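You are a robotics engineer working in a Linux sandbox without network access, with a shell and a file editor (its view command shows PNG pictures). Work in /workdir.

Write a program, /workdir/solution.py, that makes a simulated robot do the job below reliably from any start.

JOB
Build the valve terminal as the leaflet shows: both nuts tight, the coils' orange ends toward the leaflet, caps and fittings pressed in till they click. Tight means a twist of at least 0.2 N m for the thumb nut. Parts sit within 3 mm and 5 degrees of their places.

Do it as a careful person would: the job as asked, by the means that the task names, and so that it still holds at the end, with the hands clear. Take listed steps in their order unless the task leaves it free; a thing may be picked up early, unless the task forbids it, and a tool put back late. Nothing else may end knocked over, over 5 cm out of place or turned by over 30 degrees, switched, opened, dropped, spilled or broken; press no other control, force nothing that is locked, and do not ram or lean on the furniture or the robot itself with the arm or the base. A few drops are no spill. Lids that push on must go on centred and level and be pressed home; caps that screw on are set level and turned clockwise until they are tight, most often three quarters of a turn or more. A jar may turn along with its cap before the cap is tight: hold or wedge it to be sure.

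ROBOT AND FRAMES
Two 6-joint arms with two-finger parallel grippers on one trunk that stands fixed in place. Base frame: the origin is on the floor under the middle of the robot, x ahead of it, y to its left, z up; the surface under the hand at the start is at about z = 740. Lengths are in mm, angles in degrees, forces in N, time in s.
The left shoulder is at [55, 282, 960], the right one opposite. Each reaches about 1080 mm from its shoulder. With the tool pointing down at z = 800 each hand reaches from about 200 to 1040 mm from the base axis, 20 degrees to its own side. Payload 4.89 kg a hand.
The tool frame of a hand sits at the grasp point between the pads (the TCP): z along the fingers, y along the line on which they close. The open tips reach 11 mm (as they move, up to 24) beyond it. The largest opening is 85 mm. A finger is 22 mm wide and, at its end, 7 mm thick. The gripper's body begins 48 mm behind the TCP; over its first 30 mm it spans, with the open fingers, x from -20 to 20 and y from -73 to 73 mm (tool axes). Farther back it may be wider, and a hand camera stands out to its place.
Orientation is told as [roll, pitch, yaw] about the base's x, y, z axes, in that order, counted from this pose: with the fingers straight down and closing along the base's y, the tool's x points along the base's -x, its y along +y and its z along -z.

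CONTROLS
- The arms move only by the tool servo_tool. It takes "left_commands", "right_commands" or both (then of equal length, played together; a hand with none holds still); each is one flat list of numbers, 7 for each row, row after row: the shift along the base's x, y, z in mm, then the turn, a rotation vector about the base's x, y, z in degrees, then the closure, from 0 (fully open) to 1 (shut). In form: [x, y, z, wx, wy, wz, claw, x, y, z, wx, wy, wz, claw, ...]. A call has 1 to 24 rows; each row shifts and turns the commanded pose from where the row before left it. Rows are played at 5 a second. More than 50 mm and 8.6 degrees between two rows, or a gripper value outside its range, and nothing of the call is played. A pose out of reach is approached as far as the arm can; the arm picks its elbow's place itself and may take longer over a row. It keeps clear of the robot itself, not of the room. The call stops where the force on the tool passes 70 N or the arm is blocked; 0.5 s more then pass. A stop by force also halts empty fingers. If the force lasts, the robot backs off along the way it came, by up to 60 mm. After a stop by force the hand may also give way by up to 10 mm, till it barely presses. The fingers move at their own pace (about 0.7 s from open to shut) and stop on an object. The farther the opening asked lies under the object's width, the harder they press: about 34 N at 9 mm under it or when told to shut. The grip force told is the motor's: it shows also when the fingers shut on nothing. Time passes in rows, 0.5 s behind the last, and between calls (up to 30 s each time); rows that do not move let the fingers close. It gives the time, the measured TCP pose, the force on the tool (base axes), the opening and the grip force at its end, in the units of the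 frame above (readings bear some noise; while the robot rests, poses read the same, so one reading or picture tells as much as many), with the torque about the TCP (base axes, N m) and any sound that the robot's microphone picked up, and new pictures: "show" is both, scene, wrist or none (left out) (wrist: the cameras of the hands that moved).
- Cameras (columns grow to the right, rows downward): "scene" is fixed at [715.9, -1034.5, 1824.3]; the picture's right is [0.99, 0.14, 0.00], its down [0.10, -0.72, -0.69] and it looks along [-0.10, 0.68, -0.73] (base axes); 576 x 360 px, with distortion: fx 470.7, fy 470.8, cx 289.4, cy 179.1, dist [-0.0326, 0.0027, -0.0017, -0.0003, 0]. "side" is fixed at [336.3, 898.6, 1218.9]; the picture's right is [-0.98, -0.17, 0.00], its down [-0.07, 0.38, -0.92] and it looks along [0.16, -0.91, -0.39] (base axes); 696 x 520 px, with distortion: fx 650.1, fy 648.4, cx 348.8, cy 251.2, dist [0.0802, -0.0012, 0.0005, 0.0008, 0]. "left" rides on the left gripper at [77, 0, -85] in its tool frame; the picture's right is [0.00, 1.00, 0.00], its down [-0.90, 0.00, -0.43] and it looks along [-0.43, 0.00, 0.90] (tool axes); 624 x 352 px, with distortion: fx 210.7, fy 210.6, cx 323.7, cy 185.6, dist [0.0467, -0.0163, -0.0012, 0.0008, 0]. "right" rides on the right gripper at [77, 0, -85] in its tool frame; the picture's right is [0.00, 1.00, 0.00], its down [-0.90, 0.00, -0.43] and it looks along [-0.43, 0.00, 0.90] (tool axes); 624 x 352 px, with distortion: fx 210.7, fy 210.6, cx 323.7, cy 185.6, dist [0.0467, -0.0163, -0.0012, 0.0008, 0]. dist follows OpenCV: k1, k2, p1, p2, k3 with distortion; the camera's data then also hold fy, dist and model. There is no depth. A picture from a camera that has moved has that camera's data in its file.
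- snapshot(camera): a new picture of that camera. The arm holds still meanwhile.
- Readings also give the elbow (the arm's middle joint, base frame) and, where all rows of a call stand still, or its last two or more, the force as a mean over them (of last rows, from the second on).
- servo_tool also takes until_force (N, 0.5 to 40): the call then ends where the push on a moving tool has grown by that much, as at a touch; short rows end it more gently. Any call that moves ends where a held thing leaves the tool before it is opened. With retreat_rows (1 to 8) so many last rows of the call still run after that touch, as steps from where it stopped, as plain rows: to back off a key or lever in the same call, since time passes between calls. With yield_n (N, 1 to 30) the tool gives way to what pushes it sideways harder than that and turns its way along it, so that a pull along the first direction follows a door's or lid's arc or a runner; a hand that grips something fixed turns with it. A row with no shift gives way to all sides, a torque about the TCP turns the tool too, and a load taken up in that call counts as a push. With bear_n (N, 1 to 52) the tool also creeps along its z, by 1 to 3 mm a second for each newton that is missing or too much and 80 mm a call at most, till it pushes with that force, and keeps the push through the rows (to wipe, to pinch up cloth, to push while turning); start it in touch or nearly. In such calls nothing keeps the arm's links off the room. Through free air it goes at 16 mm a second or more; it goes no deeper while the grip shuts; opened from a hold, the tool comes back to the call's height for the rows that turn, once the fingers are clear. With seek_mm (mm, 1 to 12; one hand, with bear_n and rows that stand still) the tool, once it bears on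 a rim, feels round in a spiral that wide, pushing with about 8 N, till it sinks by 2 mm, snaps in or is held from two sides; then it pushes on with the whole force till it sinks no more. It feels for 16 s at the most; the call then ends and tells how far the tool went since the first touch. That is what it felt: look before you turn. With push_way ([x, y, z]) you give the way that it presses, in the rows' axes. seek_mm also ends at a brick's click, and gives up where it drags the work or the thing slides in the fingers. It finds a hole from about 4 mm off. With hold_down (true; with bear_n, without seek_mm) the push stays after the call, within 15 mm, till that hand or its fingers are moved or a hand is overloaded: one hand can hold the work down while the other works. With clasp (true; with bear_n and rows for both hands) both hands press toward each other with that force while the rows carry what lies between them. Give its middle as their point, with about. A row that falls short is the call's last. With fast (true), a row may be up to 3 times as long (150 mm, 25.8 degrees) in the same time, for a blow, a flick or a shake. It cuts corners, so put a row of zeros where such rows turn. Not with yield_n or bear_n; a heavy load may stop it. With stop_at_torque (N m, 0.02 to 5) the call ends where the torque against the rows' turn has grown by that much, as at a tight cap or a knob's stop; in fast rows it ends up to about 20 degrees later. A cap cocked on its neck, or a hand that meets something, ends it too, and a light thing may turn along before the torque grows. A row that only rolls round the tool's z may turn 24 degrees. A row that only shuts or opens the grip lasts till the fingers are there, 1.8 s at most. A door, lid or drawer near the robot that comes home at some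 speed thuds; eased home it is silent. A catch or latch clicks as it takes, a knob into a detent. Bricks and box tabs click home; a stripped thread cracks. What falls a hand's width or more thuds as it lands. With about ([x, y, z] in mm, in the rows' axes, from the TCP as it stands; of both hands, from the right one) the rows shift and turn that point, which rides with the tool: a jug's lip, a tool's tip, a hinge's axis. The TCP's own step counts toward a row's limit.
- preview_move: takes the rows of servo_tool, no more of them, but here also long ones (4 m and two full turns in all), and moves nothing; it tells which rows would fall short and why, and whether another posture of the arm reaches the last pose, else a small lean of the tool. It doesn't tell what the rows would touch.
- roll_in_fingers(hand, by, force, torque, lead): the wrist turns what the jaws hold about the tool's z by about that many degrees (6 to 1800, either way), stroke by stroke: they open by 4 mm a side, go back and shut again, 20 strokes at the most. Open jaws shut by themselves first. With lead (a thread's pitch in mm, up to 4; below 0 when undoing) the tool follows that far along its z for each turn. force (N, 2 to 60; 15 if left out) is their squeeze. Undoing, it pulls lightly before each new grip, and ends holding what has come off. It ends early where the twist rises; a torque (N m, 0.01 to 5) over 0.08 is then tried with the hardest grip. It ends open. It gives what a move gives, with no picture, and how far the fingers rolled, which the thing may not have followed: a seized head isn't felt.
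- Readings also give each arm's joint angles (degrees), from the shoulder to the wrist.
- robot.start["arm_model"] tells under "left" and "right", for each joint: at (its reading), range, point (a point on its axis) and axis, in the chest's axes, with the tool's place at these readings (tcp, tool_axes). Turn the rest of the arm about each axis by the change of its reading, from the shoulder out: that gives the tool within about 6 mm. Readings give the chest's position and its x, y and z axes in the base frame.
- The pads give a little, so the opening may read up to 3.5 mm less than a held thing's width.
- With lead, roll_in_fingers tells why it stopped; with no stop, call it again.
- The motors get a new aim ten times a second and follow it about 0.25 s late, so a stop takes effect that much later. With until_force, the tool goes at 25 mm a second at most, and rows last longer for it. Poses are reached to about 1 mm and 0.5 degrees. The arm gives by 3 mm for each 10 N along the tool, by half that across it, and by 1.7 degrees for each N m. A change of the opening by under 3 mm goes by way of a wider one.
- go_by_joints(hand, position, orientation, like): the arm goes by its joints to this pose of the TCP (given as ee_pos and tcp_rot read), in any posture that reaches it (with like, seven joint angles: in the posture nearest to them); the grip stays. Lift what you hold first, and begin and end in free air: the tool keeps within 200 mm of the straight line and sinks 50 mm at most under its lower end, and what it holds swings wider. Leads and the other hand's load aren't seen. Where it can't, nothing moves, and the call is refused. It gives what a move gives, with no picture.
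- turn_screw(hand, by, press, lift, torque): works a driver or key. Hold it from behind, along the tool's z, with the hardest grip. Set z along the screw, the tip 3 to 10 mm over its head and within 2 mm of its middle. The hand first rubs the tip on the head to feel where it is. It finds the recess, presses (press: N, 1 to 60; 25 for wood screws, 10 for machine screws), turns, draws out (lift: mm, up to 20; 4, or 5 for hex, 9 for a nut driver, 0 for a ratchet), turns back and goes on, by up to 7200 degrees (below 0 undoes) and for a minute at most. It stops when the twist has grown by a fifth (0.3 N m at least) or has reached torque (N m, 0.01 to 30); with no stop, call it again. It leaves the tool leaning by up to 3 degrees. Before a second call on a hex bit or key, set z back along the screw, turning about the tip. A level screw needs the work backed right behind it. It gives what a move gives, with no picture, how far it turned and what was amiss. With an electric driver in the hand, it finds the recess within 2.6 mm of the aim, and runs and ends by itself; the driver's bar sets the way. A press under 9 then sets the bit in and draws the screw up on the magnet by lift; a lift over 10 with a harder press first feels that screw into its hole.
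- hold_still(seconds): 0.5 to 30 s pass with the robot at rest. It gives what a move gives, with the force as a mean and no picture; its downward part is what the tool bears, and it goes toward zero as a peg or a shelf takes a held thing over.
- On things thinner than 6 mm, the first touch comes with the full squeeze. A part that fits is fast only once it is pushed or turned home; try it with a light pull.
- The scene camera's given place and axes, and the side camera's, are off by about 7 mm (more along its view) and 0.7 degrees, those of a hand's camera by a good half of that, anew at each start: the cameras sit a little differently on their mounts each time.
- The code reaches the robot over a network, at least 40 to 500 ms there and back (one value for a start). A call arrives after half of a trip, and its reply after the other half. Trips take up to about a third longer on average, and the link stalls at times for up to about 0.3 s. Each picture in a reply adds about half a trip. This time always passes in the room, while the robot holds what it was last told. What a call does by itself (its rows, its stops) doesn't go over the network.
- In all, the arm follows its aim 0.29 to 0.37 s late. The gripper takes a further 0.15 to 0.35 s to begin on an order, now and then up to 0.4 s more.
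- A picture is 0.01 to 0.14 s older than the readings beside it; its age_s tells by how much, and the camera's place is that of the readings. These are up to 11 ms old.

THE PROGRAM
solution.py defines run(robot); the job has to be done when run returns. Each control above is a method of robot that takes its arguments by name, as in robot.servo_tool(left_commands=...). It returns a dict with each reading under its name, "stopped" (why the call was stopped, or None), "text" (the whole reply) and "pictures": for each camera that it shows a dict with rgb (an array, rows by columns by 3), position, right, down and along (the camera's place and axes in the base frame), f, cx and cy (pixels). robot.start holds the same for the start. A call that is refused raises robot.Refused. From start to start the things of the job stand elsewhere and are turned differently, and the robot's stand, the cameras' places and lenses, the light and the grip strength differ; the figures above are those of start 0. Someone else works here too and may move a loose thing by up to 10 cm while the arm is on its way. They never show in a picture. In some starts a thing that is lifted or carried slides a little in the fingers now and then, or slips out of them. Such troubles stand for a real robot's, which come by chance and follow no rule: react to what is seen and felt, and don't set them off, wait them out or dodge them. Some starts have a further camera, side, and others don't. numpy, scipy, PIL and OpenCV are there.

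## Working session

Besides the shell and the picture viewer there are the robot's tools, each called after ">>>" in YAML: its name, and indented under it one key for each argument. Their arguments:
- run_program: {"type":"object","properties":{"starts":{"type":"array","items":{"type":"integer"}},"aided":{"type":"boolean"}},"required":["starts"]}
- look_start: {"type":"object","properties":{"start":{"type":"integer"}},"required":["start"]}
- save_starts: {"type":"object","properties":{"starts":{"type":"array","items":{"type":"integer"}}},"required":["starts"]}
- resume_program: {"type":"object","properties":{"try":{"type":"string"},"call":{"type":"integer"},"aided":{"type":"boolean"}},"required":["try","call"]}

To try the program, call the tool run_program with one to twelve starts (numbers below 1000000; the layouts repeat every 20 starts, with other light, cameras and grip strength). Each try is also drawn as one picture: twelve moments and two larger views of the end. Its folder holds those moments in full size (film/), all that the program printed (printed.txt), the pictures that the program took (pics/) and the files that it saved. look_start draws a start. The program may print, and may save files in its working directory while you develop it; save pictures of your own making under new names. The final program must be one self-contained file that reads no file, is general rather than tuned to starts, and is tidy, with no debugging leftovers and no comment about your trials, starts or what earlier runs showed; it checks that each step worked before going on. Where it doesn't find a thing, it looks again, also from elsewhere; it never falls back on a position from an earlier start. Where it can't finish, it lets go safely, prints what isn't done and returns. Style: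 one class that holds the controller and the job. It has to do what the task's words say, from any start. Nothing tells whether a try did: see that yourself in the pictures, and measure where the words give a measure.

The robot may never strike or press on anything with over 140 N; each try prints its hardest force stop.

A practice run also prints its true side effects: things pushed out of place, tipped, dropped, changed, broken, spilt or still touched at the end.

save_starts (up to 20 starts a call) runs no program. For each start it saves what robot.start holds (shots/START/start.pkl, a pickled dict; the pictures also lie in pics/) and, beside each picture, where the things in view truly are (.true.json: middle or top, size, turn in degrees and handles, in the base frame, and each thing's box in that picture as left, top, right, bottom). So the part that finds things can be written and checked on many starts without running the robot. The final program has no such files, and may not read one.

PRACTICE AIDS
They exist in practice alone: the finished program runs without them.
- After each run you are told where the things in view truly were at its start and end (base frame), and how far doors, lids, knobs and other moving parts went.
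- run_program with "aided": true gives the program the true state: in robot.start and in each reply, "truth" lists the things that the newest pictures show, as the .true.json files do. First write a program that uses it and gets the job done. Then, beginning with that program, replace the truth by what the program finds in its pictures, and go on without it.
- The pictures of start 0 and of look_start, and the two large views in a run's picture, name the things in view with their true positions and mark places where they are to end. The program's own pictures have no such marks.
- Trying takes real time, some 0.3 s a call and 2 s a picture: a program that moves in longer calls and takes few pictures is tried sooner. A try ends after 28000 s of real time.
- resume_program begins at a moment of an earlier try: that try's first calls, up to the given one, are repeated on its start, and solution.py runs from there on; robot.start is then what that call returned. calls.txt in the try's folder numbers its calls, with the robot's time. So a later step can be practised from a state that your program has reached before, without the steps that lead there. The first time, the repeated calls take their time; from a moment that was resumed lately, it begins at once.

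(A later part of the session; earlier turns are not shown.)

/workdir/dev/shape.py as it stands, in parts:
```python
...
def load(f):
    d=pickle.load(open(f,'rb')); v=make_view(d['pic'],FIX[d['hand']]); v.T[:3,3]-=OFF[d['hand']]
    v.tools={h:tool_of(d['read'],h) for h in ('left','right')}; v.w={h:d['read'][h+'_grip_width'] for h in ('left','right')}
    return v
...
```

>>> run_program:
  starts: [211,219,212,215,200,203,204,206,207,210,214,216]

```text
start 211: the program ran to its end; ended at 2059 s after 639 calls; force stops 0; side effects: none; picture: runs/024_start211/film.png
truly, at the start (base frame, mm): blue solenoid valve middle [710.0, 448.0, 772.0], turned -92.0 degrees; solenoid coil middle [664.0, -296.0, 757.0], turned 100.0 degrees; white solenoid valve middle [661.0, 320.0, 776.0], turned 95.0 degrees; solenoid coil middle [486.0, -71.0, 753.0], turned -25.0 degrees; white solenoid valve middle [859.0, 376.0, 772.0], turned 85.0 degrees; solenoid coil middle [730.0, -180.0, 753.0], turned 101.0 degrees; blue solenoid valve middle [784.0, 249.0, 776.0], turned -89.0 degrees; solenoid coil middle [482.0, -292.0, 753.0], turned 81.0 degrees; clamp bar middle [739.0, -10.0, 745.0], turned -90.0 degrees; red coil cap middle [957.0, 280.0, 747.0], turned -82.0 degrees; red coil cap middle [471.0, 2.0, 747.0], turned -13.0 degrees; red coil cap middle [931.0, 325.0, 747.0], turned -69.0 degrees; red coil cap middle [708.0, 49.0, 747.0], turned 88.0 degrees; thumb nut middle [864.0, -31.0, 752.0], turned -177.0 degrees; thumb nut middle [831.0, 146.0, 751.0], turned 131.0 degrees; exhaust silencer middle [892.0, -311.0, 765.0], turned -4.0 degrees
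truly, at the end (base frame, mm): blue solenoid valve middle [642.0, 65.0, 796.0], turned -90.0 degrees; solenoid coil middle [680.0, -35.0, 805.0], turned -90.0 degrees; white solenoid valve middle [642.0, 16.0, 796.0], turned -89.0 degrees; solenoid coil middle [680.0, 64.0, 805.0], turned -90.0 degrees; white solenoid valve middle [642.0, -35.0, 796.0], turned -90.0 degrees; solenoid coil middle [680.0, -84.0, 805.0], turned -90.0 degrees; blue solenoid valve middle [642.0, -85.0, 796.0], turned -90.0 degrees; solenoid coil middle [681.0, 16.0, 805.0], turned -90.0 degrees; clamp bar middle [636.0, -10.0, 797.0], turned -90.0 degrees; red coil cap middle [674.0, -35.0, 825.0], turned -75.0 degrees; red coil cap middle [674.0, 65.0, 825.0], turned -13.0 degrees; red coil cap middle [674.0, 16.0, 825.0], turned -95.0 degrees; red coil cap middle [674.0, -85.0, 825.0], turned 134.0 degrees; thumb nut middle [636.0, -126.0, 810.0], turned 111.0 degrees; thumb nut middle [635.0, 106.0, 810.0], turned 95.0 degrees; exhaust silencer middle [672.0, 146.0, 775.0], turned 28.0 degrees
Trouble: the white valve slipped out of the fingers.
Trouble: the coil slipped out of the fingers.
Trouble: the coil slipped out of the fingers.
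The valve terminal is built.

start 219: the program ran to its end; ended at 1535 s after 582 calls; force stops 0; side effects: none; picture: runs/024_start219/film.png
truly, at the start (base frame, mm): blue solenoid valve middle [662.0, 331.0, 772.0], turned 88.0 degrees; solenoid coil middle [453.0, -209.0, 753.0], turned 66.0 degrees; white solenoid valve middle [629.0, 159.0, 776.0], turned -91.0 degrees; solenoid coil middle [429.0, -456.0, 753.0], turned 30.0 degrees; white solenoid valve middle [656.0, 229.0, 776.0], turned -70.0 degrees; solenoid coil middle [677.0, -429.0, 757.0], turned -104.0 degrees; blue solenoid valve middle [806.0, 324.0, 772.0], turned 54.0 degrees; solenoid coil middle [493.0, -398.0, 753.0], turned -103.0 degrees; clamp bar middle [676.0, -119.0, 745.0], turned -88.0 degrees; red coil cap middle [493.0, 53.0, 747.0], turned 22.0 degrees; red coil cap middle [650.0, -303.0, 747.0], turned 123.0 degrees; red coil cap middle [457.0, -107.0, 747.0], turned -51.0 degrees; red coil cap middle [773.0, -44.0, 751.0], turned -156.0 degrees; thumb nut middle [797.0, -303.0, 749.0], turned 120.0 degrees; thumb nut middle [779.0, -183.0, 751.0], turned -152.0 degrees; exhaust silencer middle [866.0, -402.0, 765.0], turned -40.0 degrees
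truly, at the end (base frame, mm): blue solenoid valve middle [592.0, -185.0, 796.0], turned -90.0 degrees; solenoid coil middle [630.0, -135.0, 805.0], turned -90.0 degrees; white solenoid valve middle [592.0, -85.0, 796.0], turned -90.0 degrees; solenoid coil middle [631.0, -185.0, 805.0], turned -90.0 degrees; white solenoid valve middle [592.0, -135.0, 796.0], turned -90.0 degrees; solenoid coil middle [630.0, -86.0, 805.0], turned -91.0 degrees; blue solenoid valve middle [592.0, -35.0, 796.0], turned -90.0 degrees; solenoid coil middle [631.0, -34.0, 805.0], turned -89.0 degrees; clamp bar middle [585.0, -109.0, 797.0], turned -90.0 degrees; red coil cap middle [624.0, -85.0, 825.0], turned 3.0 degrees; red coil cap middle [624.0, -185.0, 825.0], turned -164.0 degrees; red coil cap middle [624.0, -34.0, 825.0], turned -35.0 degrees; red coil cap middle [624.0, -135.0, 825.0], turned -155.0 degrees; thumb nut middle [586.0, -226.0, 810.0], turned 43.0 degrees; thumb nut middle [585.0, 6.0, 810.0], turned -148.0 degrees; exhaust silencer middle [622.0, 46.0, 775.0], turned -9.0 degrees
The valve terminal is built.

start 212: the program ran to its end; ended at 1405 s after 459 calls; force stops 0; side effects: none; picture: runs/024_start212/film.png
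truly, at the start (base frame, mm): blue solenoid valve middle [544.0, 382.0, 772.0], turned -81.0 degrees; solenoid coil middle [408.0, -214.0, 753.0], turned 91.0 degrees; white solenoid valve middle [708.0, 222.0, 776.0], turned -98.0 degrees; solenoid coil middle [527.0, -36.0, 753.0], turned -99.0 degrees; white solenoid valve middle [905.0, 328.0, 772.0], turned -159.0 degrees; solenoid coil middle [908.0, -357.0, 753.0], turned 90.0 degrees; blue solenoid valve middle [643.0, 384.0, 772.0], turned 149.0 degrees; solenoid coil middle [492.0, -295.0, 753.0], turned 21.0 degrees; clamp bar middle [686.0, -93.0, 745.0], turned -88.0 degrees; red coil cap middle [742.0, -78.0, 751.0], turned 28.0 degrees; red coil cap middle [776.0, -163.0, 751.0], turned -78.0 degrees; red coil cap middle [502.0, 138.0, 747.0], turned -18.0 degrees; red coil cap middle [840.0, -310.0, 747.0], turned -178.0 degrees; thumb nut middle [661.0, 93.0, 747.0], turned -32.0 degrees; thumb nut middle [523.0, -125.0, 747.0], turned 107.0 degrees; exhaust silencer middle [525.0, -245.0, 748.0], turned 69.0 degrees
truly, at the end (base frame, mm): blue solenoid valve middle [592.0, 15.0, 796.0], turned -90.0 degrees; solenoid coil middle [631.0, -85.0, 805.0], turned -90.0 degrees; white solenoid valve middle [592.0, -35.0, 796.0], turned -91.0 degrees; solenoid coil middle [630.0, 15.0, 805.0], turned -90.0 degrees; white solenoid valve middle [592.0, -85.0, 796.0], turned -90.0 degrees; solenoid coil middle [630.0, -135.0, 805.0], turned -90.0 degrees; blue solenoid valve middle [592.0, -135.0, 796.0], turned -90.0 degrees; solenoid coil middle [630.0, -36.0, 805.0], turned -91.0 degrees; clamp bar middle [585.0, -60.0, 797.0], turned -90.0 degrees; red coil cap middle [624.0, -85.0, 825.0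], turned 44.0 degrees; red coil cap middle [624.0, -36.0, 825.0], turned -12.0 degrees; red coil cap middle [624.0, 16.0, 825.0], turned -27.0 degrees; red coil cap middle [624.0, -135.0, 825.0], turned -137.0 degrees; thumb nut middle [586.0, -176.0, 810.0], turned -50.0 degrees; thumb nut middle [585.0, 56.0, 810.0], turned 111.0 degrees; exhaust silencer middle [447.0, -1.0, 765.0], turned 147.0 degrees
Trouble: there is no room to set the silencer down as it is now held.
Trouble: a pose is out of reach.
Trouble: a pose is out of reach.
Trouble: a pose is out of reach.
Trouble: a pose is out of reach.
Trouble: a pose is out of reach.
Trouble: a pose is out of reach.
Trouble: a pose is out of reach.
Trouble: a pose is out of reach.
Giving up.
Not done: silencer, gauge, green fitting.

start 215: the program ran to its end; ended at 1760 s after 549 calls; force stops 0; side effects: none; picture: runs/024_start215/film.png
truly, at the start (base frame, mm): blue solenoid valve middle [608.0, 128.0, 776.0], turned 178.0 degrees; solenoid coil middle [570.0, -408.0, 757.0], turned 97.0 degrees; white solenoid valve middle [449.0, -49.0, 772.0], turned -81.0 degrees; solenoid coil middle [506.0, -367.0, 753.0], turned -37.0 degrees; white solenoid valve middle [707.0, 108.0, 776.0], turned 20.0 degrees; solenoid coil middle [440.0, -520.0, 753.0], turned 10.0 degrees; blue solenoid valve middle [532.0, 282.0, 772.0], turned -97.0 degrees; solenoid coil middle [607.0, -568.0, 753.0], turned -113.0 degrees; clamp bar middle [632.0, -189.0, 745.0], turned -92.0 degrees; red coil cap middle [640.0, -3.0, 747.0], turned -8.0 degrees; red coil cap middle [712.0, -266.0, 751.0], turned 111.0 degrees; red coil cap middle [730.0, -303.0, 751.0], turned 14.0 degrees; red coil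 cap middle [475.0, -98.0, 747.0], turned 117.0 degrees; thumb nut middle [667.0, -356.0, 747.0], turned -102.0 degrees; thumb nut middle [362.0, -152.0, 747.0], turned -9.0 degrees; exhaust silencer middle [819.0, -509.0, 765.0], turned 60.0 degrees
truly, at the end (base frame, mm): blue solenoid valve middle [542.0, -235.0, 796.0], turned -89.0 degrees; solenoid coil middle [581.0, -235.0, 805.0], turned -90.0 degrees; white solenoid valve middle [542.0, -135.0, 796.0], turned -90.0 degrees; solenoid coil middle [581.0, -135.0, 805.0], turned -90.0 degrees; white solenoid valve middle [542.0, -185.0, 796.0], turned -90.0 degrees; solenoid coil middle [580.0, -186.0, 805.0], turned -91.0 degrees; blue solenoid valve middle [543.0, -85.0, 796.0], turned -90.0 degrees; solenoid coil middle [581.0, -85.0, 805.0], turned -90.0 degrees; clamp bar middle [535.0, -160.0, 797.0], turned -90.0 degrees; red coil cap middle [575.0, -85.0, 825.0], turned -13.0 degrees; red coil cap middle [574.0, -135.0, 825.0], turned 140.0 degrees; red coil cap middle [574.0, -185.0, 825.0], turned 35.0 degrees; red coil cap middle [574.0, -234.0, 825.0], turned 126.0 degrees; thumb nut middle [536.0, -276.0, 810.0], turned -143.0 degrees; thumb nut middle [536.0, -44.0, 810.0], turned -33.0 degrees; exhaust silencer middle [572.0, -4.0, 775.0], turned 107.0 degrees
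Trouble: the coil is not where it was.
The valve terminal is built.

start 200: the program ran to its end; ended at 1291 s after 483 calls; force stops 0; side effects: none; picture: runs/024_start200/film.png
truly, at the start (base frame, mm): blue solenoid valve middle [582.0, 278.0, 776.0], turned -90.0 degrees; solenoid coil middle [579.0, -382.0, 757.0], turned -171.0 degrees; white solenoid valve middle [382.0, 173.0, 772.0], turned 15.0 degrees; solenoid coil middle [538.0, -471.0, 753.0], turned 66.0 degrees; white solenoid valve middle [700.0, 246.0, 776.0], turned 103.0 degrees; solenoid coil middle [384.0, -253.0, 753.0], turned 72.0 degrees; blue solenoid valve middle [521.0, 390.0, 772.0], turned 39.0 degrees; solenoid coil middle [446.0, -486.0, 753.0], turned -146.0 degrees; clamp bar middle [619.0, -81.0, 745.0], turned -84.0 degrees; red coil cap middle [633.0, 92.0, 747.0], turned -11.0 degrees; red coil cap middle [633.0, 138.0, 747.0], turned 161.0 degrees; red coil cap middle [428.0, -189.0, 747.0], turned -126.0 degrees; red coil cap middle [433.0, -35.0, 747.0], turned -33.0 degrees; thumb nut middle [636.0, -249.0, 747.0], turned -180.0 degrees; thumb nut middle [728.0, -226.0, 751.0], turned -147.0 degrees; exhaust silencer middle [786.0, -371.0, 765.0], turned -48.0 degrees
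truly, at the end (base frame, mm): blue solenoid valve middle [542.0, 15.0, 796.0], turned -90.0 degrees; solenoid coil middle [580.0, 15.0, 805.0], turned -90.0 degrees; white solenoid valve middle [541.0, -35.0, 796.0], turned -90.0 degrees; solenoid coil middle [580.0, -85.0, 805.0], turned -90.0 degrees; white solenoid valve middle [542.0, -85.0, 796.0], turned -90.0 degrees; solenoid coil middle [580.0, -135.0, 805.0], turned -90.0 degrees; blue solenoid valve middle [542.0, -135.0, 796.0], turned -90.0 degrees; solenoid coil middle [580.0, -36.0, 805.0], turned -90.0 degrees; clamp bar middle [536.0, -60.0, 797.0], turned -90.0 degrees; red coil cap middle [574.0, -135.0, 825.0], turned 0.0 degrees; red coil cap middle [574.0, -85.0, 825.0], turned 93.0 degrees; red coil cap middle [573.0, -36.0, 825.0], turned -105.0 degrees; red coil cap middle [574.0, 15.0, 825.0], turned -20.0 degrees; thumb nut middle [535.0, 56.0, 810.0], turned 176.0 degrees; thumb nut middle [535.0, -176.0, 810.0], turned -152.0 degrees; exhaust silencer middle [524.0, 96.0, 775.0], turned 50.0 degrees
The valve terminal is built.

start 203: the program ran to its end; ended at 1517 s after 623 calls; force stops 0; side effects: none; picture: runs/024_start203/film.png
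truly, at the start (base frame, mm): blue solenoid valve middle [683.0, 366.0, 772.0], turned -65.0 degrees; solenoid coil middle [631.0, -339.0, 757.0], turned 77.0 degrees; white solenoid valve middle [435.0, -24.0, 772.0], turned 105.0 degrees; solenoid coil middle [452.0, -439.0, 753.0], turned -96.0 degrees; white solenoid valve middle [813.0, 214.0, 772.0], turned 176.0 degrees; solenoid coil middle [843.0, -457.0, 753.0], turned 74.0 degrees; blue solenoid valve middle [530.0, 208.0, 776.0], turned 175.0 degrees; solenoid coil middle [445.0, -320.0, 753.0], turned -74.0 degrees; clamp bar middle [613.0, -98.0, 745.0], turned -92.0 degrees; red coil cap middle [694.0, -95.0, 751.0], turned -127.0 degrees; red coil cap middle [750.0, -8.0, 751.0], turned 91.0 degrees; red coil cap middle [705.0, -261.0, 747.0], turned 124.0 degrees; red coil cap middle [811.0, -326.0, 747.0], turned -34.0 degrees; thumb nut middle [486.0, -165.0, 747.0], turned -164.0 degrees; thumb nut middle [352.0, -90.0, 747.0], turned 94.0 degrees; exhaust silencer middle [745.0, -310.0, 769.0], turned -90.0 degrees
truly, at the end (base frame, mm): blue solenoid valve middle [542.0, 15.0, 796.0], turned -90.0 degrees; solenoid coil middle [580.0, -85.0, 805.0], turned -89.0 degrees; white solenoid valve middle [542.0, -85.0, 796.0], turned -90.0 degrees; solenoid coil middle [580.0, -34.0, 805.0], turned -89.0 degrees; white solenoid valve middle [542.0, -35.0, 796.0], turned -90.0 degrees; solenoid coil middle [580.0, -134.0, 805.0], turned -90.0 degrees; blue solenoid valve middle [542.0, -135.0, 796.0], turned -90.0 degrees; solenoid coil middle [581.0, 16.0, 805.0], turned -90.0 degrees; clamp bar middle [536.0, -60.0, 797.0], turned -90.0 degrees; red coil cap middle [574.0, -134.0, 825.0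], turned -108.0 degrees; red coil cap middle [574.0, -84.0, 825.0], turned 143.0 degrees; red coil cap middle [574.0, -35.0, 825.0], turned 64.0 degrees; red coil cap middle [574.0, 15.0, 825.0], turned -44.0 degrees; thumb nut middle [536.0, -176.0, 810.0], turned 177.0 degrees; thumb nut middle [536.0, 56.0, 810.0], turned 70.0 degrees; exhaust silencer middle [572.0, 96.0, 775.0], turned -54.0 degrees
The valve terminal is built.

start 204: the program ran to its end; ended at 6685 s after 1513 calls; force stops 0; side effects: none; picture: runs/024_start204/film.png
truly, at the start (base frame, mm): blue solenoid valve middle [444.0, -83.0, 772.0], turned -16.0 degrees; solenoid coil middle [411.0, -343.0, 753.0], turned 33.0 degrees; white solenoid valve middle [602.0, 306.0, 772.0], turned 180.0 degrees; solenoid coil middle [851.0, -470.0, 753.0], turned -94.0 degrees; white solenoid valve middle [838.0, 257.0, 772.0], turned 72.0 degrees; solenoid coil middle [353.0, -488.0, 753.0], turned 177.0 degrees; blue solenoid valve middle [421.0, 60.0, 772.0], turned -163.0 degrees; solenoid coil middle [397.0, -251.0, 753.0], turned 115.0 degrees; clamp bar middle [613.0, -244.0, 745.0], turned -91.0 degrees; red coil cap middle [816.0, 76.0, 747.0], turned -111.0 degrees; red coil cap middle [732.0, -168.0, 751.0], turned -51.0 degrees; red coil cap middle [716.0, -64.0, 751.0], turned 24.0 degrees; red coil cap middle [677.0, -212.0, 747.0], turned 162.0 degrees; thumb nut middle [718.0, -258.0, 751.0], turned 84.0 degrees; thumb nut middle [740.0, -121.0, 751.0], turned -27.0 degrees; exhaust silencer middle [793.0, -421.0, 765.0], turned -61.0 degrees
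truly, at the end (base frame, mm): blue solenoid valve middle [543.0, -84.0, 796.0], turned -90.0 degrees; solenoid coil middle [411.0, -343.0, 753.0], turned 33.0 degrees; white solenoid valve middle [542.0, -134.0, 796.0], turned -90.0 degrees; solenoid coil middle [851.0, -470.0, 753.0], turned -94.0 degrees; white solenoid valve middle [543.0, -184.0, 796.0], turned -89.0 degrees; solenoid coil middle [353.0, -488.0, 753.0], turned 177.0 degrees; blue solenoid valve middle [543.0, -234.0, 790.0], turned -90.0 degrees; solenoid coil middle [393.0, -258.0, 753.0], turned 99.0 degrees; clamp bar middle [535.0, -159.0, 801.0], turned -90.0 degrees; red coil cap middle [816.0, 76.0, 747.0], turned -111.0 degrees; red coil cap middle [732.0, -168.0, 751.0], turned -51.0 degrees; red coil cap middle [716.0, -64.0, 751.0], turned 24.0 degrees; red coil cap middle [677.0, -212.0, 747.0], turned 162.0 degrees; thumb nut middle [536.0, -44.0, 810.0], turned -108.0 degrees; thumb nut middle [536.0, -275.0, 818.0], turned -53.0 degrees; exhaust silencer middle [793.0, -421.0, 765.0], turned -61.0 degrees
Trouble: the blue valve slipped out of the fingers.
Trouble: the bar slipped out of the fingers.
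Trouble: the nut is not on its seat.
Trouble: the nut does not get tight.
Trouble: the nut does not get tight.
Trouble: the nut does not get tight.
Trouble: the nut does not get tight.
Trouble: the nut does not get tight.
Trouble: the nut does not get tight.
Trouble: the nut does not get tight.
Trouble: the nut does not get tight.
Giving up.
Not done: nut, coil, coil, coil, coil, cap, cap, cap, cap, silencer, silencer, gauge, green fitting.

start 206: the program ran to its end; ended at 3107 s after 991 calls; force stops 0; side effects: none; picture: runs/024_start206/film.png
truly, at the start (base frame, mm): blue solenoid valve middle [929.0, 257.0, 772.0], turned 110.0 degrees; solenoid coil middle [433.0, -355.0, 753.0], turned -102.0 degrees; white solenoid valve middle [497.0, 304.0, 776.0], turned -123.0 degrees; solenoid coil middle [631.0, -266.0, 753.0], turned -149.0 degrees; white solenoid valve middle [631.0, 296.0, 776.0], turned -123.0 degrees; solenoid coil middle [500.0, -444.0, 753.0], turned -130.0 degrees; blue solenoid valve middle [595.0, 240.0, 776.0], turned -123.0 degrees; solenoid coil middle [588.0, -333.0, 757.0], turned -40.0 degrees; clamp bar middle [684.0, -22.0, 745.0], turned -90.0 degrees; red coil cap middle [731.0, 116.0, 751.0], turned 52.0 degrees; red coil cap middle [523.0, -147.0, 747.0], turned 165.0 degrees; red coil cap middle [733.0, 70.0, 751.0], turned 52.0 degrees; red coil cap middle [408.0, -152.0, 747.0], turned -50.0 degrees; thumb nut middle [675.0, -216.0, 747.0], turned 91.0 degrees; thumb nut middle [738.0, -256.0, 747.0], turned 79.0 degrees; exhaust silencer middle [944.0, -331.0, 765.0], turned 134.0 degrees
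truly, at the end (base frame, mm): blue solenoid valve middle [592.0, -135.0, 796.0], turned -90.0 degrees; solenoid coil middle [433.0, -355.0, 753.0], turned -102.0 degrees; white solenoid valve middle [583.0, -64.0, 791.0], turned -88.0 degrees; solenoid coil middle [631.0, -266.0, 753.0], turned -149.0 degrees; white solenoid valve middle [592.0, -85.0, 796.0], turned -92.0 degrees; solenoid coil middle [500.0, -444.0, 753.0], turned -130.0 degrees; blue solenoid valve middle [592.0, 15.0, 796.0], turned -91.0 degrees; solenoid coil middle [588.0, -333.0, 757.0], turned -40.0 degrees; clamp bar middle [585.0, -60.0, 806.0], turned -90.0 degrees; red coil cap middle [731.0, 116.0, 751.0], turned 52.0 degrees; red coil cap middle [523.0, -147.0, 747.0], turned 165.0 degrees; red coil cap middle [733.0, 70.0, 751.0], turned 52.0 degrees; red coil cap middle [408.0, -152.0, 747.0], turned -50.0 degrees; thumb nut middle [675.0, -216.0, 747.0], turned 91.0 degrees; thumb nut middle [738.0, -256.0, 747.0], turned 79.0 degrees; exhaust silencer middle [944.0, -331.0, 765.0], turned 134.0 degrees
Trouble: the blue valve slipped out of the fingers.
Trouble: no blue valve is to be seen.
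Trouble: a move was stopped: stopped in row 7 (left hand): the held thing left the tool; the commanded pose is now the measured one.
Trouble: the bar does not go onto its seat.
Trouble: the bar does not go onto its seat.
Trouble: the bar does not go onto its seat.
Trouble: the bar does not go onto its seat.
Trouble: the bar does not go onto its seat.
Trouble: the bar does not go onto its seat.
Trouble: the bar does not go onto its seat.
Trouble: the bar does not go onto its seat.
Trouble: the bar does not go onto its seat.
Giving up.
Not done: bar, nut, nut, coil, coil, coil, coil, cap, cap, cap, cap, silencer, silencer, gauge, green fitting.

start 207: the program ran to its end; ended at 1322 s after 471 calls; force stops 0; side effects: none; picture: runs/024_start207/film.png
truly, at the start (base frame, mm): blue solenoid valve middle [614.0, 525.0, 772.0], turned 146.0 degrees; solenoid coil middle [401.0, -95.0, 753.0], turned -61.0 degrees; white solenoid valve middle [575.0, 357.0, 776.0], turned 23.0 degrees; solenoid coil middle [613.0, -176.0, 753.0], turned 99.0 degrees; white solenoid valve middle [809.0, 471.0, 772.0], turned 159.0 degrees; solenoid coil middle [507.0, -169.0, 753.0], turned -162.0 degrees; blue solenoid valve middle [670.0, 353.0, 776.0], turned 68.0 degrees; solenoid coil middle [727.0, -370.0, 753.0], turned 94.0 degrees; clamp bar middle [685.0, 39.0, 745.0], turned -87.0 degrees; red coil cap middle [794.0, 297.0, 747.0], turned -119.0 degrees; red coil cap middle [747.0, -36.0, 751.0], turned 156.0 degrees; red coil cap middle [525.0, 75.0, 747.0], turned 30.0 degrees; red coil cap middle [746.0, 12.0, 751.0], turned -173.0 degrees; thumb nut middle [477.0, 112.0, 747.0], turned 113.0 degrees; thumb nut middle [520.0, 25.0, 747.0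], turned 95.0 degrees; exhaust silencer middle [889.0, -180.0, 765.0], turned -163.0 degrees
truly, at the end (base frame, mm): blue solenoid valve middle [592.0, 115.0, 796.0], turned -90.0 degrees; solenoid coil middle [630.0, 66.0, 805.0], turned -90.0 degrees; white solenoid valve middle [592.0, 65.0, 796.0], turned -90.0 degrees; solenoid coil middle [630.0, -35.0, 805.0], turned -90.0 degrees; white solenoid valve middle [592.0, 15.0, 796.0], turned -90.0 degrees; solenoid coil middle [631.0, 115.0, 805.0], turned -90.0 degrees; blue solenoid valve middle [592.0, -35.0, 796.0], turned -90.0 degrees; solenoid coil middle [630.0, 14.0, 805.0], turned -90.0 degrees; clamp bar middle [586.0, 41.0, 797.0], turned -90.0 degrees; red coil cap middle [624.0, 115.0, 825.0], turned -129.0 degrees; red coil cap middle [624.0, 15.0, 825.0], turned 133.0 degrees; red coil cap middle [624.0, 66.0, 825.0], turned -72.0 degrees; red coil cap middle [624.0, -35.0, 825.0], turned -120.0 degrees; thumb nut middle [586.0, 156.0, 810.0], turned 94.0 degrees; thumb nut middle [586.0, -76.0, 810.0], turned 55.0 degrees; exhaust silencer middle [574.0, 196.0, 775.0], turned 96.0 degrees
The valve terminal is built.

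start 210: the program ran to its end; ended at 1507 s after 492 calls; force stops 0; side effects: none; picture: runs/024_start210/film.png
truly, at the start (base frame, mm): blue solenoid valve middle [604.0, 217.0, 776.0], turned 90.0 degrees; solenoid coil middle [597.0, -402.0, 757.0], turned 120.0 degrees; white solenoid valve middle [404.0, 77.0, 772.0], turned 63.0 degrees; solenoid coil middle [677.0, -459.0, 757.0], turned -119.0 degrees; white solenoid valve middle [563.0, 371.0, 772.0], turned 97.0 degrees; solenoid coil middle [661.0, -395.0, 757.0], turned 34.0 degrees; blue solenoid valve middle [730.0, 154.0, 776.0], turned 137.0 degrees; solenoid coil middle [445.0, -187.0, 753.0], turned 0.0 degrees; clamp bar middle [666.0, -101.0, 745.0], turned -94.0 degrees; red coil cap middle [892.0, 161.0, 747.0], turned -154.0 degrees; red coil cap middle [439.0, -16.0, 747.0], turned 29.0 degrees; red coil cap middle [678.0, 61.0, 747.0], turned 47.0 degrees; red coil cap middle [781.0, -207.0, 751.0], turned -106.0 degrees; thumb nut middle [595.0, -328.0, 747.0], turned -146.0 degrees; thumb nut middle [370.0, -143.0, 747.0], turned -169.0 degrees; exhaust silencer middle [365.0, -396.0, 765.0], turned -114.0 degrees
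truly, at the end (base frame, mm): blue solenoid valve middle [592.0, -185.0, 796.0], turned -90.0 degrees; solenoid coil middle [631.0, -185.0, 805.0], turned -89.0 degrees; white solenoid valve middle [592.0, -85.0, 796.0], turned -90.0 degrees; solenoid coil middle [631.0, -35.0, 805.0], turned -90.0 degrees; white solenoid valve middle [592.0, -135.0, 796.0], turned -90.0 degrees; solenoid coil middle [631.0, -136.0, 805.0], turned -90.0 degrees; blue solenoid valve middle [592.0, -35.0, 796.0], turned -90.0 degrees; solenoid coil middle [630.0, -85.0, 805.0], turned -89.0 degrees; clamp bar middle [585.0, -109.0, 797.0], turned -90.0 degrees; red coil cap middle [624.0, -185.0, 825.0], turned -158.0 degrees; red coil cap middle [624.0, -35.0, 825.0], turned 29.0 degrees; red coil cap middle [624.0, -135.0, 825.0], turned 100.0 degrees; red coil cap middle [624.0, -85.0, 825.0], turned -92.0 degrees; thumb nut middle [585.0, -226.0, 810.0], turned 107.0 degrees; thumb nut middle [586.0, 6.0, 810.0], turned 175.0 degrees; exhaust silencer middle [574.0, 46.0, 775.0], turned -94.0 degrees
The valve terminal is built.

start 214: the program ran to its end; ended at 1470 s after 499 calls; force stops 0; side effects: none; picture: runs/024_start214/film.png
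truly, at the start (base frame, mm): blue solenoid valve middle [433.0, 34.0, 772.0], turned -68.0 degrees; solenoid coil middle [496.0, -85.0, 753.0], turned 11.0 degrees; white solenoid valve middle [638.0, 324.0, 776.0], turned 176.0 degrees; solenoid coil middle [622.0, -368.0, 757.0], turned 17.0 degrees; white solenoid valve middle [775.0, 418.0, 772.0], turned 147.0 degrees; solenoid coil middle [441.0, -334.0, 753.0], turned -87.0 degrees; blue solenoid valve middle [569.0, 439.0, 772.0], turned 133.0 degrees; solenoid coil middle [414.0, -195.0, 753.0], turned 0.0 degrees; clamp bar middle [673.0, -10.0, 745.0], turned -89.0 degrees; red coil cap middle [554.0, 187.0, 747.0], turned -145.0 degrees; red coil cap middle [778.0, 1.0, 751.0], turned 121.0 degrees; red coil cap middle [664.0, 151.0, 747.0], turned -46.0 degrees; red coil cap middle [791.0, -186.0, 751.0], turned 176.0 degrees; thumb nut middle [787.0, -38.0, 751.0], turned 174.0 degrees; thumb nut middle [914.0, -304.0, 747.0], turned -24.0 degrees; exhaust silencer middle [534.0, -155.0, 765.0], turned -4.0 degrees
truly, at the end (base frame, mm): blue solenoid valve middle [592.0, 65.0, 796.0], turned -90.0 degrees; solenoid coil middle [630.0, -35.0, 805.0], turned -90.0 degrees; white solenoid valve middle [592.0, 15.0, 796.0], turned -90.0 degrees; solenoid coil middle [630.0, -85.0, 805.0], turned -90.0 degrees; white solenoid valve middle [592.0, -35.0, 796.0], turned -90.0 degrees; solenoid coil middle [630.0, 15.0, 805.0], turned -90.0 degrees; blue solenoid valve middle [592.0, -85.0, 796.0], turned -90.0 degrees; solenoid coil middle [630.0, 64.0, 805.0], turned -90.0 degrees; clamp bar middle [586.0, -9.0, 797.0], turned -90.0 degrees; red coil cap middle [624.0, -35.0, 825.0], turned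 -97.0 degrees; red coil cap middle [624.0, 14.0, 825.0], turned -164.0 degrees; red coil cap middle [624.0, 64.0, 825.0], turned -57.0 degrees; red coil cap middle [624.0, -85.0, 825.0], turned -179.0 degrees; thumb nut middle [586.0, -126.0, 810.0], turned 102.0 degrees; thumb nut middle [585.0, 106.0, 810.0], turned -11.0 degrees; exhaust silencer middle [574.0, 146.0, 775.0], turned 68.0 degrees
The valve terminal is built.

start 216: the program ran to its end; ended at 1538 s after 503 calls; force stops 0; side effects: none; picture: runs/024_start216/film.png
truly, at the start (base frame, mm): blue solenoid valve middle [640.0, 398.0, 772.0], turned -65.0 degrees; solenoid coil middle [637.0, -394.0, 757.0], turned 127.0 degrees; white solenoid valve middle [869.0, 246.0, 772.0], turned 71.0 degrees; solenoid coil middle [411.0, -253.0, 753.0], turned 117.0 degrees; white solenoid valve middle [681.0, 275.0, 776.0], turned 61.0 degrees; solenoid coil middle [507.0, -168.0, 753.0], turned 127.0 degrees; blue solenoid valve middle [749.0, 215.0, 776.0], turned -89.0 degrees; solenoid coil middle [954.0, -332.0, 753.0], turned 45.0 degrees; clamp bar middle [687.0, -68.0, 745.0], turned -94.0 degrees; red coil cap middle [748.0, 417.0, 747.0], turned 6.0 degrees; red coil cap middle [743.0, -64.0, 751.0], turned -7.0 degrees; red coil cap middle [691.0, 123.0, 747.0], turned 171.0 degrees; red coil cap middle [508.0, 50.0, 747.0], turned 39.0 degrees; thumb nut middle [677.0, -238.0, 747.0], turned -21.0 degrees; thumb nut middle [751.0, -17.0, 751.0], turned -43.0 degrees; exhaust silencer middle [641.0, -475.0, 765.0], turned 17.0 degrees
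truly, at the end (base frame, mm): blue solenoid valve middle [592.0, 15.0, 796.0], turned -90.0 degrees; solenoid coil middle [630.0, -85.0, 805.0], turned -90.0 degrees; white solenoid valve middle [592.0, -85.0, 796.0], turned -90.0 degrees; solenoid coil middle [630.0, -34.0, 805.0], turned -90.0 degrees; white solenoid valve middle [592.0, -35.0, 796.0], turned -89.0 degrees; solenoid coil middle [630.0, 16.0, 805.0], turned -90.0 degrees; blue solenoid valve middle [592.0, -135.0, 796.0], turned -90.0 degrees; solenoid coil middle [630.0, -136.0, 805.0], turned -90.0 degrees; clamp bar middle [586.0, -60.0, 797.0], turned -90.0 degrees; red coil cap middle [623.0, -34.0, 825.0], turned -45.0 degrees; red coil cap middle [624.0, -136.0, 825.0], turned 0.0 degrees; red coil cap middle [624.0, -85.0, 825.0], turned 147.0 degrees; red coil cap middle [624.0, 15.0, 825.0], turned 98.0 degrees; thumb nut middle [585.0, 56.0, 810.0], turned -23.0 degrees; thumb nut middle [586.0, -176.0, 810.0], turned -49.0 degrees; exhaust silencer middle [622.0, 96.0, 775.0], turned 62.0 degrees
Trouble: the white valve slipped out of the fingers.
The valve terminal is built.
```

```bash
cd /workdir; ls runs/024_start204 runs/024_start204/pics | head -30; wc -l runs/024_start204/calls.txt; sed -n 1,5p runs/024_start204/calls.txt | cut -c1-400; cat dev/ends.py; cat dev/replay.py; stat -c '%y %n' runs/024_start*/film.png
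```

```text
runs/024_start204:
calls.txt
film
film.png
pics
printed.txt
solution.py

runs/024_start204/pics:
000_left.json
000_left.png
000_right.json
000_right.png
000_scene.json
000_scene.png
000_side.json
000_side.png
002_left.json
002_left.png
004_left.json
004_left.png
005_left.json
005_left.png
009_left.json
009_left.png
010_left.json
010_left.png
012_left.json
012_left.png
013_left.json
1513 runs/024_start204/calls.txt
1 2.9 s servo_tool
2 5.8 s servo_tool
3 9.3 s servo_tool
4 12.2 s servo_tool
5 18.0 s servo_tool
# end views of all tries of a run: last audit pictures -> tmp/a.png
import sys,glob,cv2,numpy as np,os
ds=sorted(glob.glob(f'/workdir/runs/{sys.argv[1]}_*'))[int(sys.argv[2]):int(sys.argv[3])]
rows=[]
for d in ds:
    f=sorted([x for x in glob.glob(d+'/pics/*.png') if 'left' in x or 'right' in x],key=lambda x:int(os.path.basename(x).split('_')[0]))
    ims=[cv2.imread(x)[20:300,110:540] for x in (f[-6],f[-4],f[-2])]
    im=np.hstack(ims); cv2.putText(im,os.path.basename(d),(4,18),0,.6,(0,0,255),2); rows.append(im)
cv2.imwrite('/workdir/tmp/a.png',np.vstack(rows))
# replays a recorded run with its own program and the present hook; writes into RUN/replay/
import sys, os, pickle, cv2
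run_dir=os.path.abspath(sys.argv[1]); src=open(run_dir+'/solution.py').read(); src=src[:src.index('\n\nimport pickle, time, traceback')]+open('/workdir/dev/hook.py').read()
f=open(run_dir+'/replies.pkl','rb'); os.makedirs(run_dir+'/replay',exist_ok=True); os.chdir(run_dir+'/replay')
class Fake:
    start=pickle.load(f)
    class Refused(Exception): pass
    def __getattr__(self,name):
        def call(**kw):
            n,k,r=pickle.load(f); assert n==name
            for p in r['pictures'].values(): p['rgb']=cv2.imdecode(p['rgb'],1)
            return r
        return call
exec(compile(src,'sol','exec')); run(Fake())
1970-01-01 00:00:00.000000000 +0000 runs/024_start200/film.png
1970-01-01 00:00:00.000000000 +0000 runs/024_start203/film.png
1970-01-01 00:00:00.000000000 +0000 runs/024_start204/film.png
1970-01-01 00:00:00.000000000 +0000 runs/024_start206/film.png
1970-01-01 00:00:00.000000000 +0000 runs/024_start207/film.png
1970-01-01 00:00:00.000000000 +0000 runs/024_start210/film.png
1970-01-01 00:00:00.000000000 +0000 runs/024_start211/film.png
1970-01-01 00:00:00.000000000 +0000 runs/024_start212/film.png
1970-01-01 00:00:00.000000000 +0000 runs/024_start214/film.png
1970-01-01 00:00:00.000000000 +0000 runs/024_start215/film.png
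1970-01-01 00:00:00.000000000 +0000 runs/024_start216/film.png
1970-01-01 00:00:00.000000000 +0000 runs/024_start219/film.png
```

View /workdir/runs/024_start204/film.png

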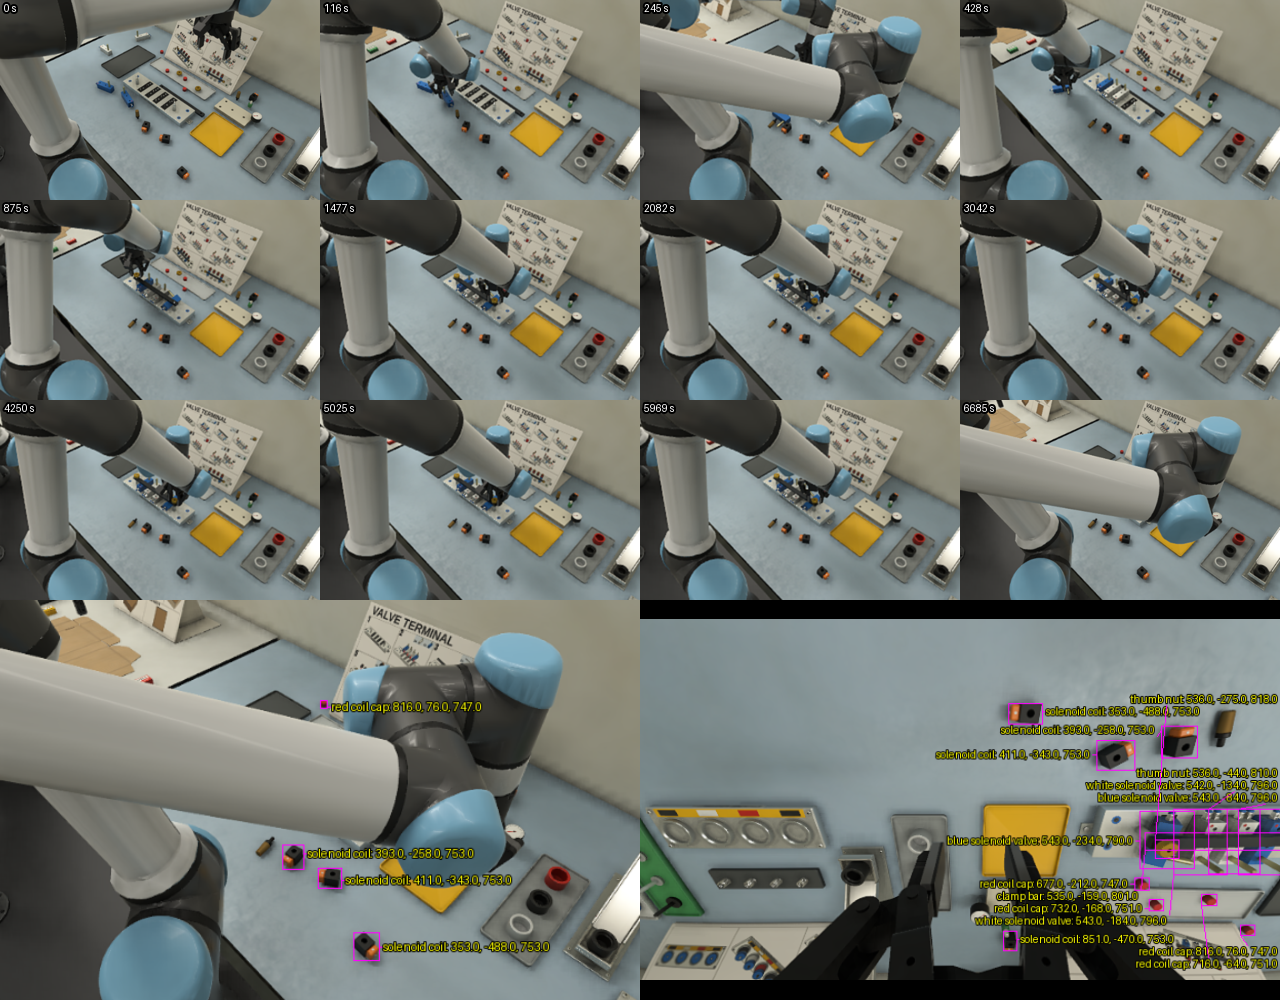

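View /workdir/runs/024_start206/film.png

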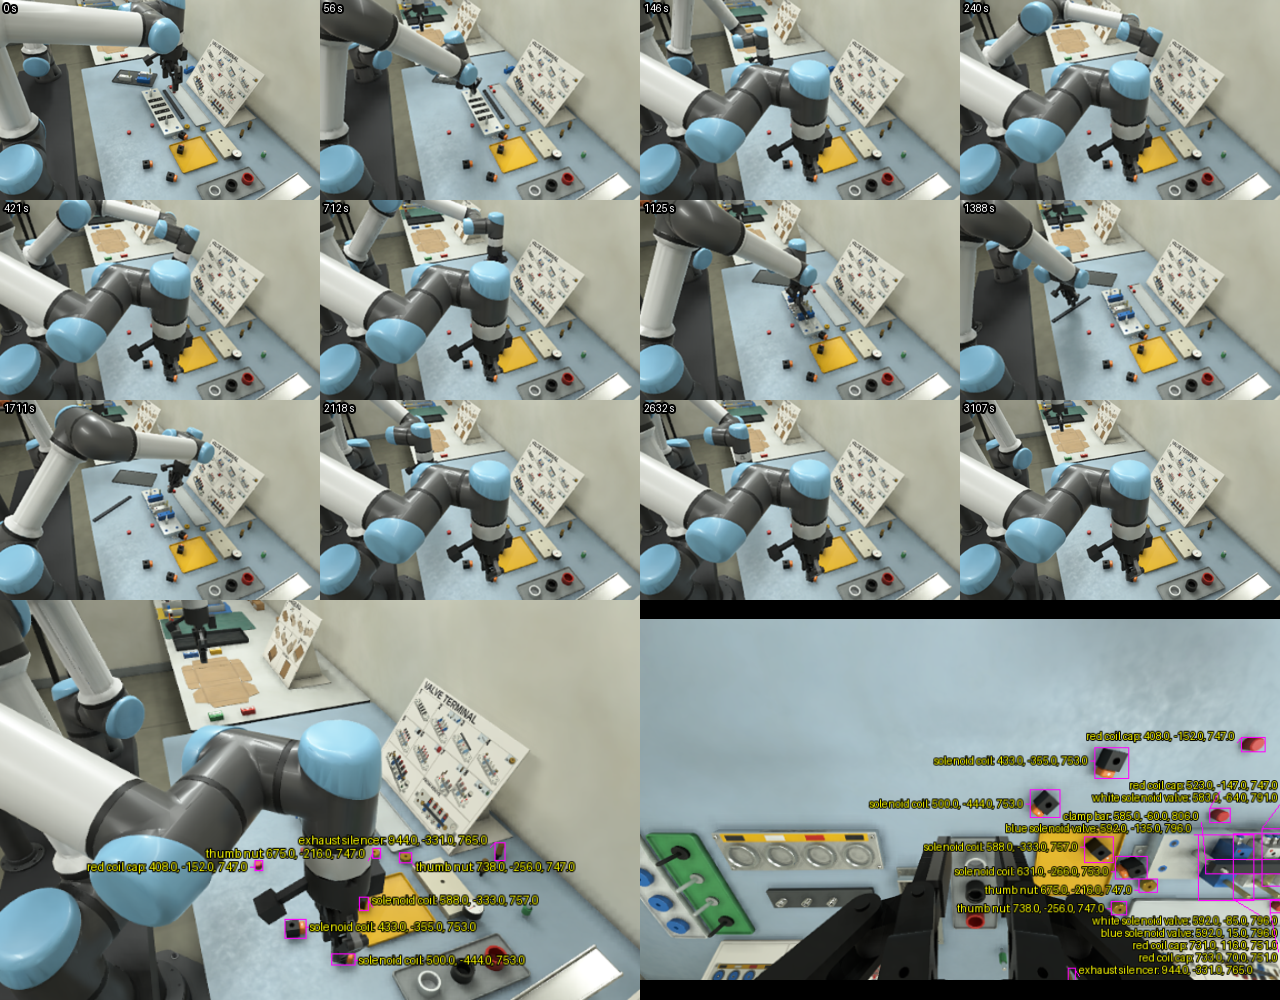

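```bash
cd /workdir && cat > dev/mp.py <<'EOF'
# montage of a try's hand pictures: RUN n1 n2 ... (call numbers; nearest picture at or after) -> tmp/a.png ; or RUN list
import sys,glob,cv2,numpy as np,os,json
d='/workdir/runs/'+sys.argv[1]
f=sorted([x for x in glob.glob(d+'/pics/*.png') if 'left' in os.path.basename(x) or 'right' in os.path.basename(x)],key=lambda x:int(os.path.basename(x).split('_')[0]))
num=[int(os.path.basename(x).split('_')[0]) for x in f]
if sys.argv[2]=='list':
    a,b=int(sys.argv[3]),int(sys.argv[4])
    print(' | '.join(f"{n}{os.path.basename(x).split('_')[1][0]} "+','.join(str(round(v)) for v in json.load(open(x[:-3]+'json'))['position']) for n,x in zip(num,f) if a<=n<=b)); sys.exit()
ims=[]
for n in map(int,sys.argv[2:]):
    i=next(i for i,m in enumerate(num) if m>=n); im=cv2.imread(f[i])[20:310,130:520]; im=(255*(im/255)**.75).astype(np.uint8); im=cv2.resize(im,None,fx=1.3,fy=1.3,interpolation=cv2.INTER_CUBIC)
    cv2.putText(im,os.path.basename(f[i]),(4,18),0,.6,(0,0,255),2); ims.append(im)
while len(ims)%3: ims.append(ims[0]*0)
cv2.imwrite('/workdir/tmp/'+os.environ.get('O','a')+'.png',np.vstack([np.hstack(ims[i:i+3]) for i in range(0,len(ims),3)]))
EOF
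cat runs/024_start204/pics/010_left.json; python3 dev/mp.py 024_start204 list 30 420; echo; python3 dev/mp.py 024_start206 list 30 460
```

```text
{"position": [614.8, -41.5, 998.6], "right": [-0.0036, 1.0, 0.0071], "down": [0.9026, 0.0002, 0.4305], "along": [0.4304, 0.008, -0.9026], "f": 210.7, "cx": 323.7, "cy": 185.6, "fy": 210.6, "dist": [0.0467, -0.0163, -0.0012, 0.0008, 0], "model": "radial", "age_s": 0.023}30r 744,-570,999 | 31r 564,-549,999 | 33r 377,-529,999 | 34r 379,-282,996 | 35r 427,-145,933 | 45r 478,-85,909 | 53r 478,-85,952 | 56l 603,385,919 | 64l 461,-135,898 | 74l 464,-136,942 | 75l 761,284,919 | 85l 624,-185,898 | 94l 626,-185,942 | 95l 400,127,933 | 102l 442,-125,975 | 104l 354,53,972 | 106l 435,-16,976 | 108l 435,120,974 | 109l 566,-160,983 | 111l 592,-226,968 | 112l 584,-216,974 | 114l 476,-93,960 | 116l 609,-39,999 | 117l 739,128,996 | 118l 737,249,1000 | 119l 560,229,1001 | 120l 373,210,997 | 121l 372,-36,1000 | 124r 564,-159,982 | 125r 591,-93,970 | 126r 586,-105,974 | 129r 475,-225,959 | 130r 608,-279,999 | 131r 742,-449,998 | 132r 734,-566,999 | 133r 558,-549,999 | 134r 372,-530,997 | 136r 374,-282,1000 | 137r 352,-195,972 | 139r 433,-265,975 | 141r 433,-127,974 | 142r 298,-196,972 | 143r 379,-264,975 | 146r 378,-129,974 | 147r 307,-229,925 | 153r 371,-56,874 | 162r 370,-55,919 | 164l 341,60,974 | 165l 418,-8,975 | 167l 421,128,975 | 170r 343,-99,837 | 179r 576,-213,968 | 188r 573,-214,1005 | 194r 535,-244,908 | 202r 569,-256,976 | 203r 648,-326,971 | 205r 649,-189,972 | 208r 632,-350,918 | 213r 604,-321,958 | 215r 568,-258,973 | 216r 647,-323,973 | 218r 648,-187,972 | 219r 564,-159,982 | 221r 591,-93,970 | 222r 585,-105,974 | 224r 475,-224,958 | 225r 608,-280,998 | 226r 738,-450,997 | 227r 738,-569,999 | 228r 557,-548,1000 | 229r 373,-527,999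 | 230r 375,-284,998 | 233l 565,-161,983 | 234l 591,-225,969 | 235l 587,-215,972 | 237l 478,-93,962 | 238l 610,-39,999 | 239l 736,130,1001 | 240l 738,250,998 | 241l 560,229,999 | 242l 374,208,999 | 243l 371,-33,994 | 246r 297,-193,976 | 248r 380,-265,973 | 250r 379,-129,972 | 251r 544,-238,909 | 261r 575,-241,972 | 262r 654,-304,975 | 264r 654,-170,975 | 266r 643,-314,920 | 279r 536,-236,942 | 287r 534,-235,966 | 288r 644,-269,924 | 295r 472,-80,942 | 302r 469,-80,984 | 378r 468,-82,978 | 380r 666,-142,925 | 387r 458,-276,942 | 401r 459,-272,984 | 408r 465,-276,972 | 409r 549,-342,975 | 412r 546,-208,975 | 413r 566,-160,984 | 414r 590,-93,969 | 415r 585,-104,973 | 417r 476,-225,960 | 418r 607,-280,997 | 419r 738,-449,998 | 420r 737,-568,1000

30r 791,-470,998 | 31r 610,-450,999 | 33r 426,-429,998 | 34r 426,-184,999 | 37l 542,275,935 | 43l 529,16,908 | 52l 529,16,950 | 53l 437,345,924 | 63l 520,-34,898 | 71l 520,-34,940 | 73l 570,335,924 | 80l 522,-84,897 | 87l 521,-85,939 | 88l 851,231,932 | 96l 674,-133,909 | 99l 853,256,974 | 101l 888,197,973 | 103l 888,317,973 | 104l 614,-59,982 | 106l 639,-122,969 | 107l 636,-113,971 | 109l 527,8,960 | 111l 658,63,998 | 112l 788,231,998 | 113l 788,352,996 | 114l 608,332,998 | 115l 423,310,996 | 117l 423,67,997 | 119r 616,-62,982 | 120r 642,5,970 | 121r 638,-7,972 | 124r 526,-125,962 | 125r 658,-182,998 | 126r 790,-351,999 | 127r 788,-471,999 | 129r 608,-452,997 | 130r 423,-430,998 | 131r 425,-186,998 | 132r 614,-21,974 | 134r 695,-91,974 | 136r 694,47,974 | 138l 665,70,973 | 140l 744,3,972 | 142l 742,139,972 | 143l 662,117,973 | 144l 742,50,975 | 147l 742,184,971 | 148l 612,-33,983 | 150l 641,-96,969 | 151l 633,-86,973 | 153l 524,35,958 | 154l 656,88,998 | 155l 787,257,997 | 156l 788,379,998 | 158l 606,359,998 | 159l 420,338,997 | 160l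 423,93,998 | 162r 622,-27,983 | 163r 649,36,968 | 164r 644,26,974 | 167r 535,-96,960 | 168r 666,-150,998 | 169r 795,-319,998 | 170r 797,-439,998 | 171r 616,-419,998 | 172r 431,-398,998 | 173r 429,-155,998 | 176l 663,70,973 | 177l 744,4,972 | 179l 744,139,973 | 180l 549,-103,982 | 182l 574,-169,968 | 183l 571,-159,972 | 185l 461,-38,961 | 186l 592,15,999 | 187l 721,185,997 | 188l 723,304,999 | 189l 544,286,997 | 190l 356,266,998 | 191l 358,20,997 | 194r 581,-19,990 | 195r 614,45,969 | 196r 609,33,973 | 198r 501,-85,962 | 199r 632,-140,997 | 200r 761,-310,999 | 201r 762,-432,998 | 202r 581,-411,999 | 204r 396,-390,998 | 205r 397,-145,999 | 206r 455,-148,973 | 208r 535,-217,973 | 210r 535,-80,973 | 211r 651,-549,1001 | 212r 740,-618,994 | 214r 746,-482,988 | 216l 664,72,974 | 217l 743,3,972 | 220l 743,141,972 | 223l 613,-58,982 | 224l 640,-124,967 | 225l 635,-110,973 | 227l 527,7,961 | 228l 658,62,997 | 229l 787,232,998 | 230l 787,351,998 | 231l 607,332,997 | 234l 615,-60,982 | 235l 640,-122,970 | 237l 634,-112,972 | 239l 527,6,958 | 240l 658,61,997 | 241l 788,232,998 | 242l 788,351,997 | 243l 607,331,998 | 244l 423,312,998 | 245l 422,65,998 | 247r 615,-62,982 | 248r 641,4,970 | 249r 637,-8,972 | 252r 528,-126,961 | 253r 659,-180,997 | 254r 789,-352,996 | 255r 789,-472,998 | 256r 609,-450,999 | 257r 424,-432,999 | 258r 423,-186,997 | 261l 714,311,973 | 262l 748,251,973 | 263l 750,371,972 | 265r 613,-22,975 | 266r 696,-90,973 | 268r 697,46,972 | 271l 750,271,917 | 278l 401,17,868 | 285l 402,16,911 | 287r 380,-11,973 | 288r 462,-78,973 | 290r 461,57,973 | 291r 452,-72,945 | 300r 625,-266,850 | 308r 626,-264,894 | 309r 684,-99,918 | 315r 586,-137,940 | 322r 588,-136,940 | 328r 588,-137,941 | 341r 586,-137,941 | 356r 304,10,870 | 364r 303,10,912 | 366l 298,51,972 | 367l 380,-15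,974 | 369l 380,118,971 | 370l 298,52,973 | 371l 379,-16,973 | 373l 379,119,972 | 374l 613,-59,982 | 375l 640,-123,969 | 377l 635,-113,972 | 379l 526,4,962 | 380l 658,62,998 | 381l 788,231,997 | 382l 787,352,998 | 383l 608,330,998 | 384l 422,311,997 | 385l 424,67,999 | 387r 615,-61,982 | 388r 642,4,969 | 389r 636,-7,973 | 391r 527,-126,959 | 392r 660,-180,998 | 393r 788,-352,998 | 394r 789,-472,998 | 395r 608,-449,998 | 396r 422,-430,998 | 397r 425,-189,998 | 399r 302,12,918 | 406r 586,-138,941 | 414r 586,-139,942 | 427r 587,-138,942 | 438r 587,-139,940 | 449r 301,10,870 | 456r 302,10,913 | 458l 298,51,973 | 459l 379,-16,973
```

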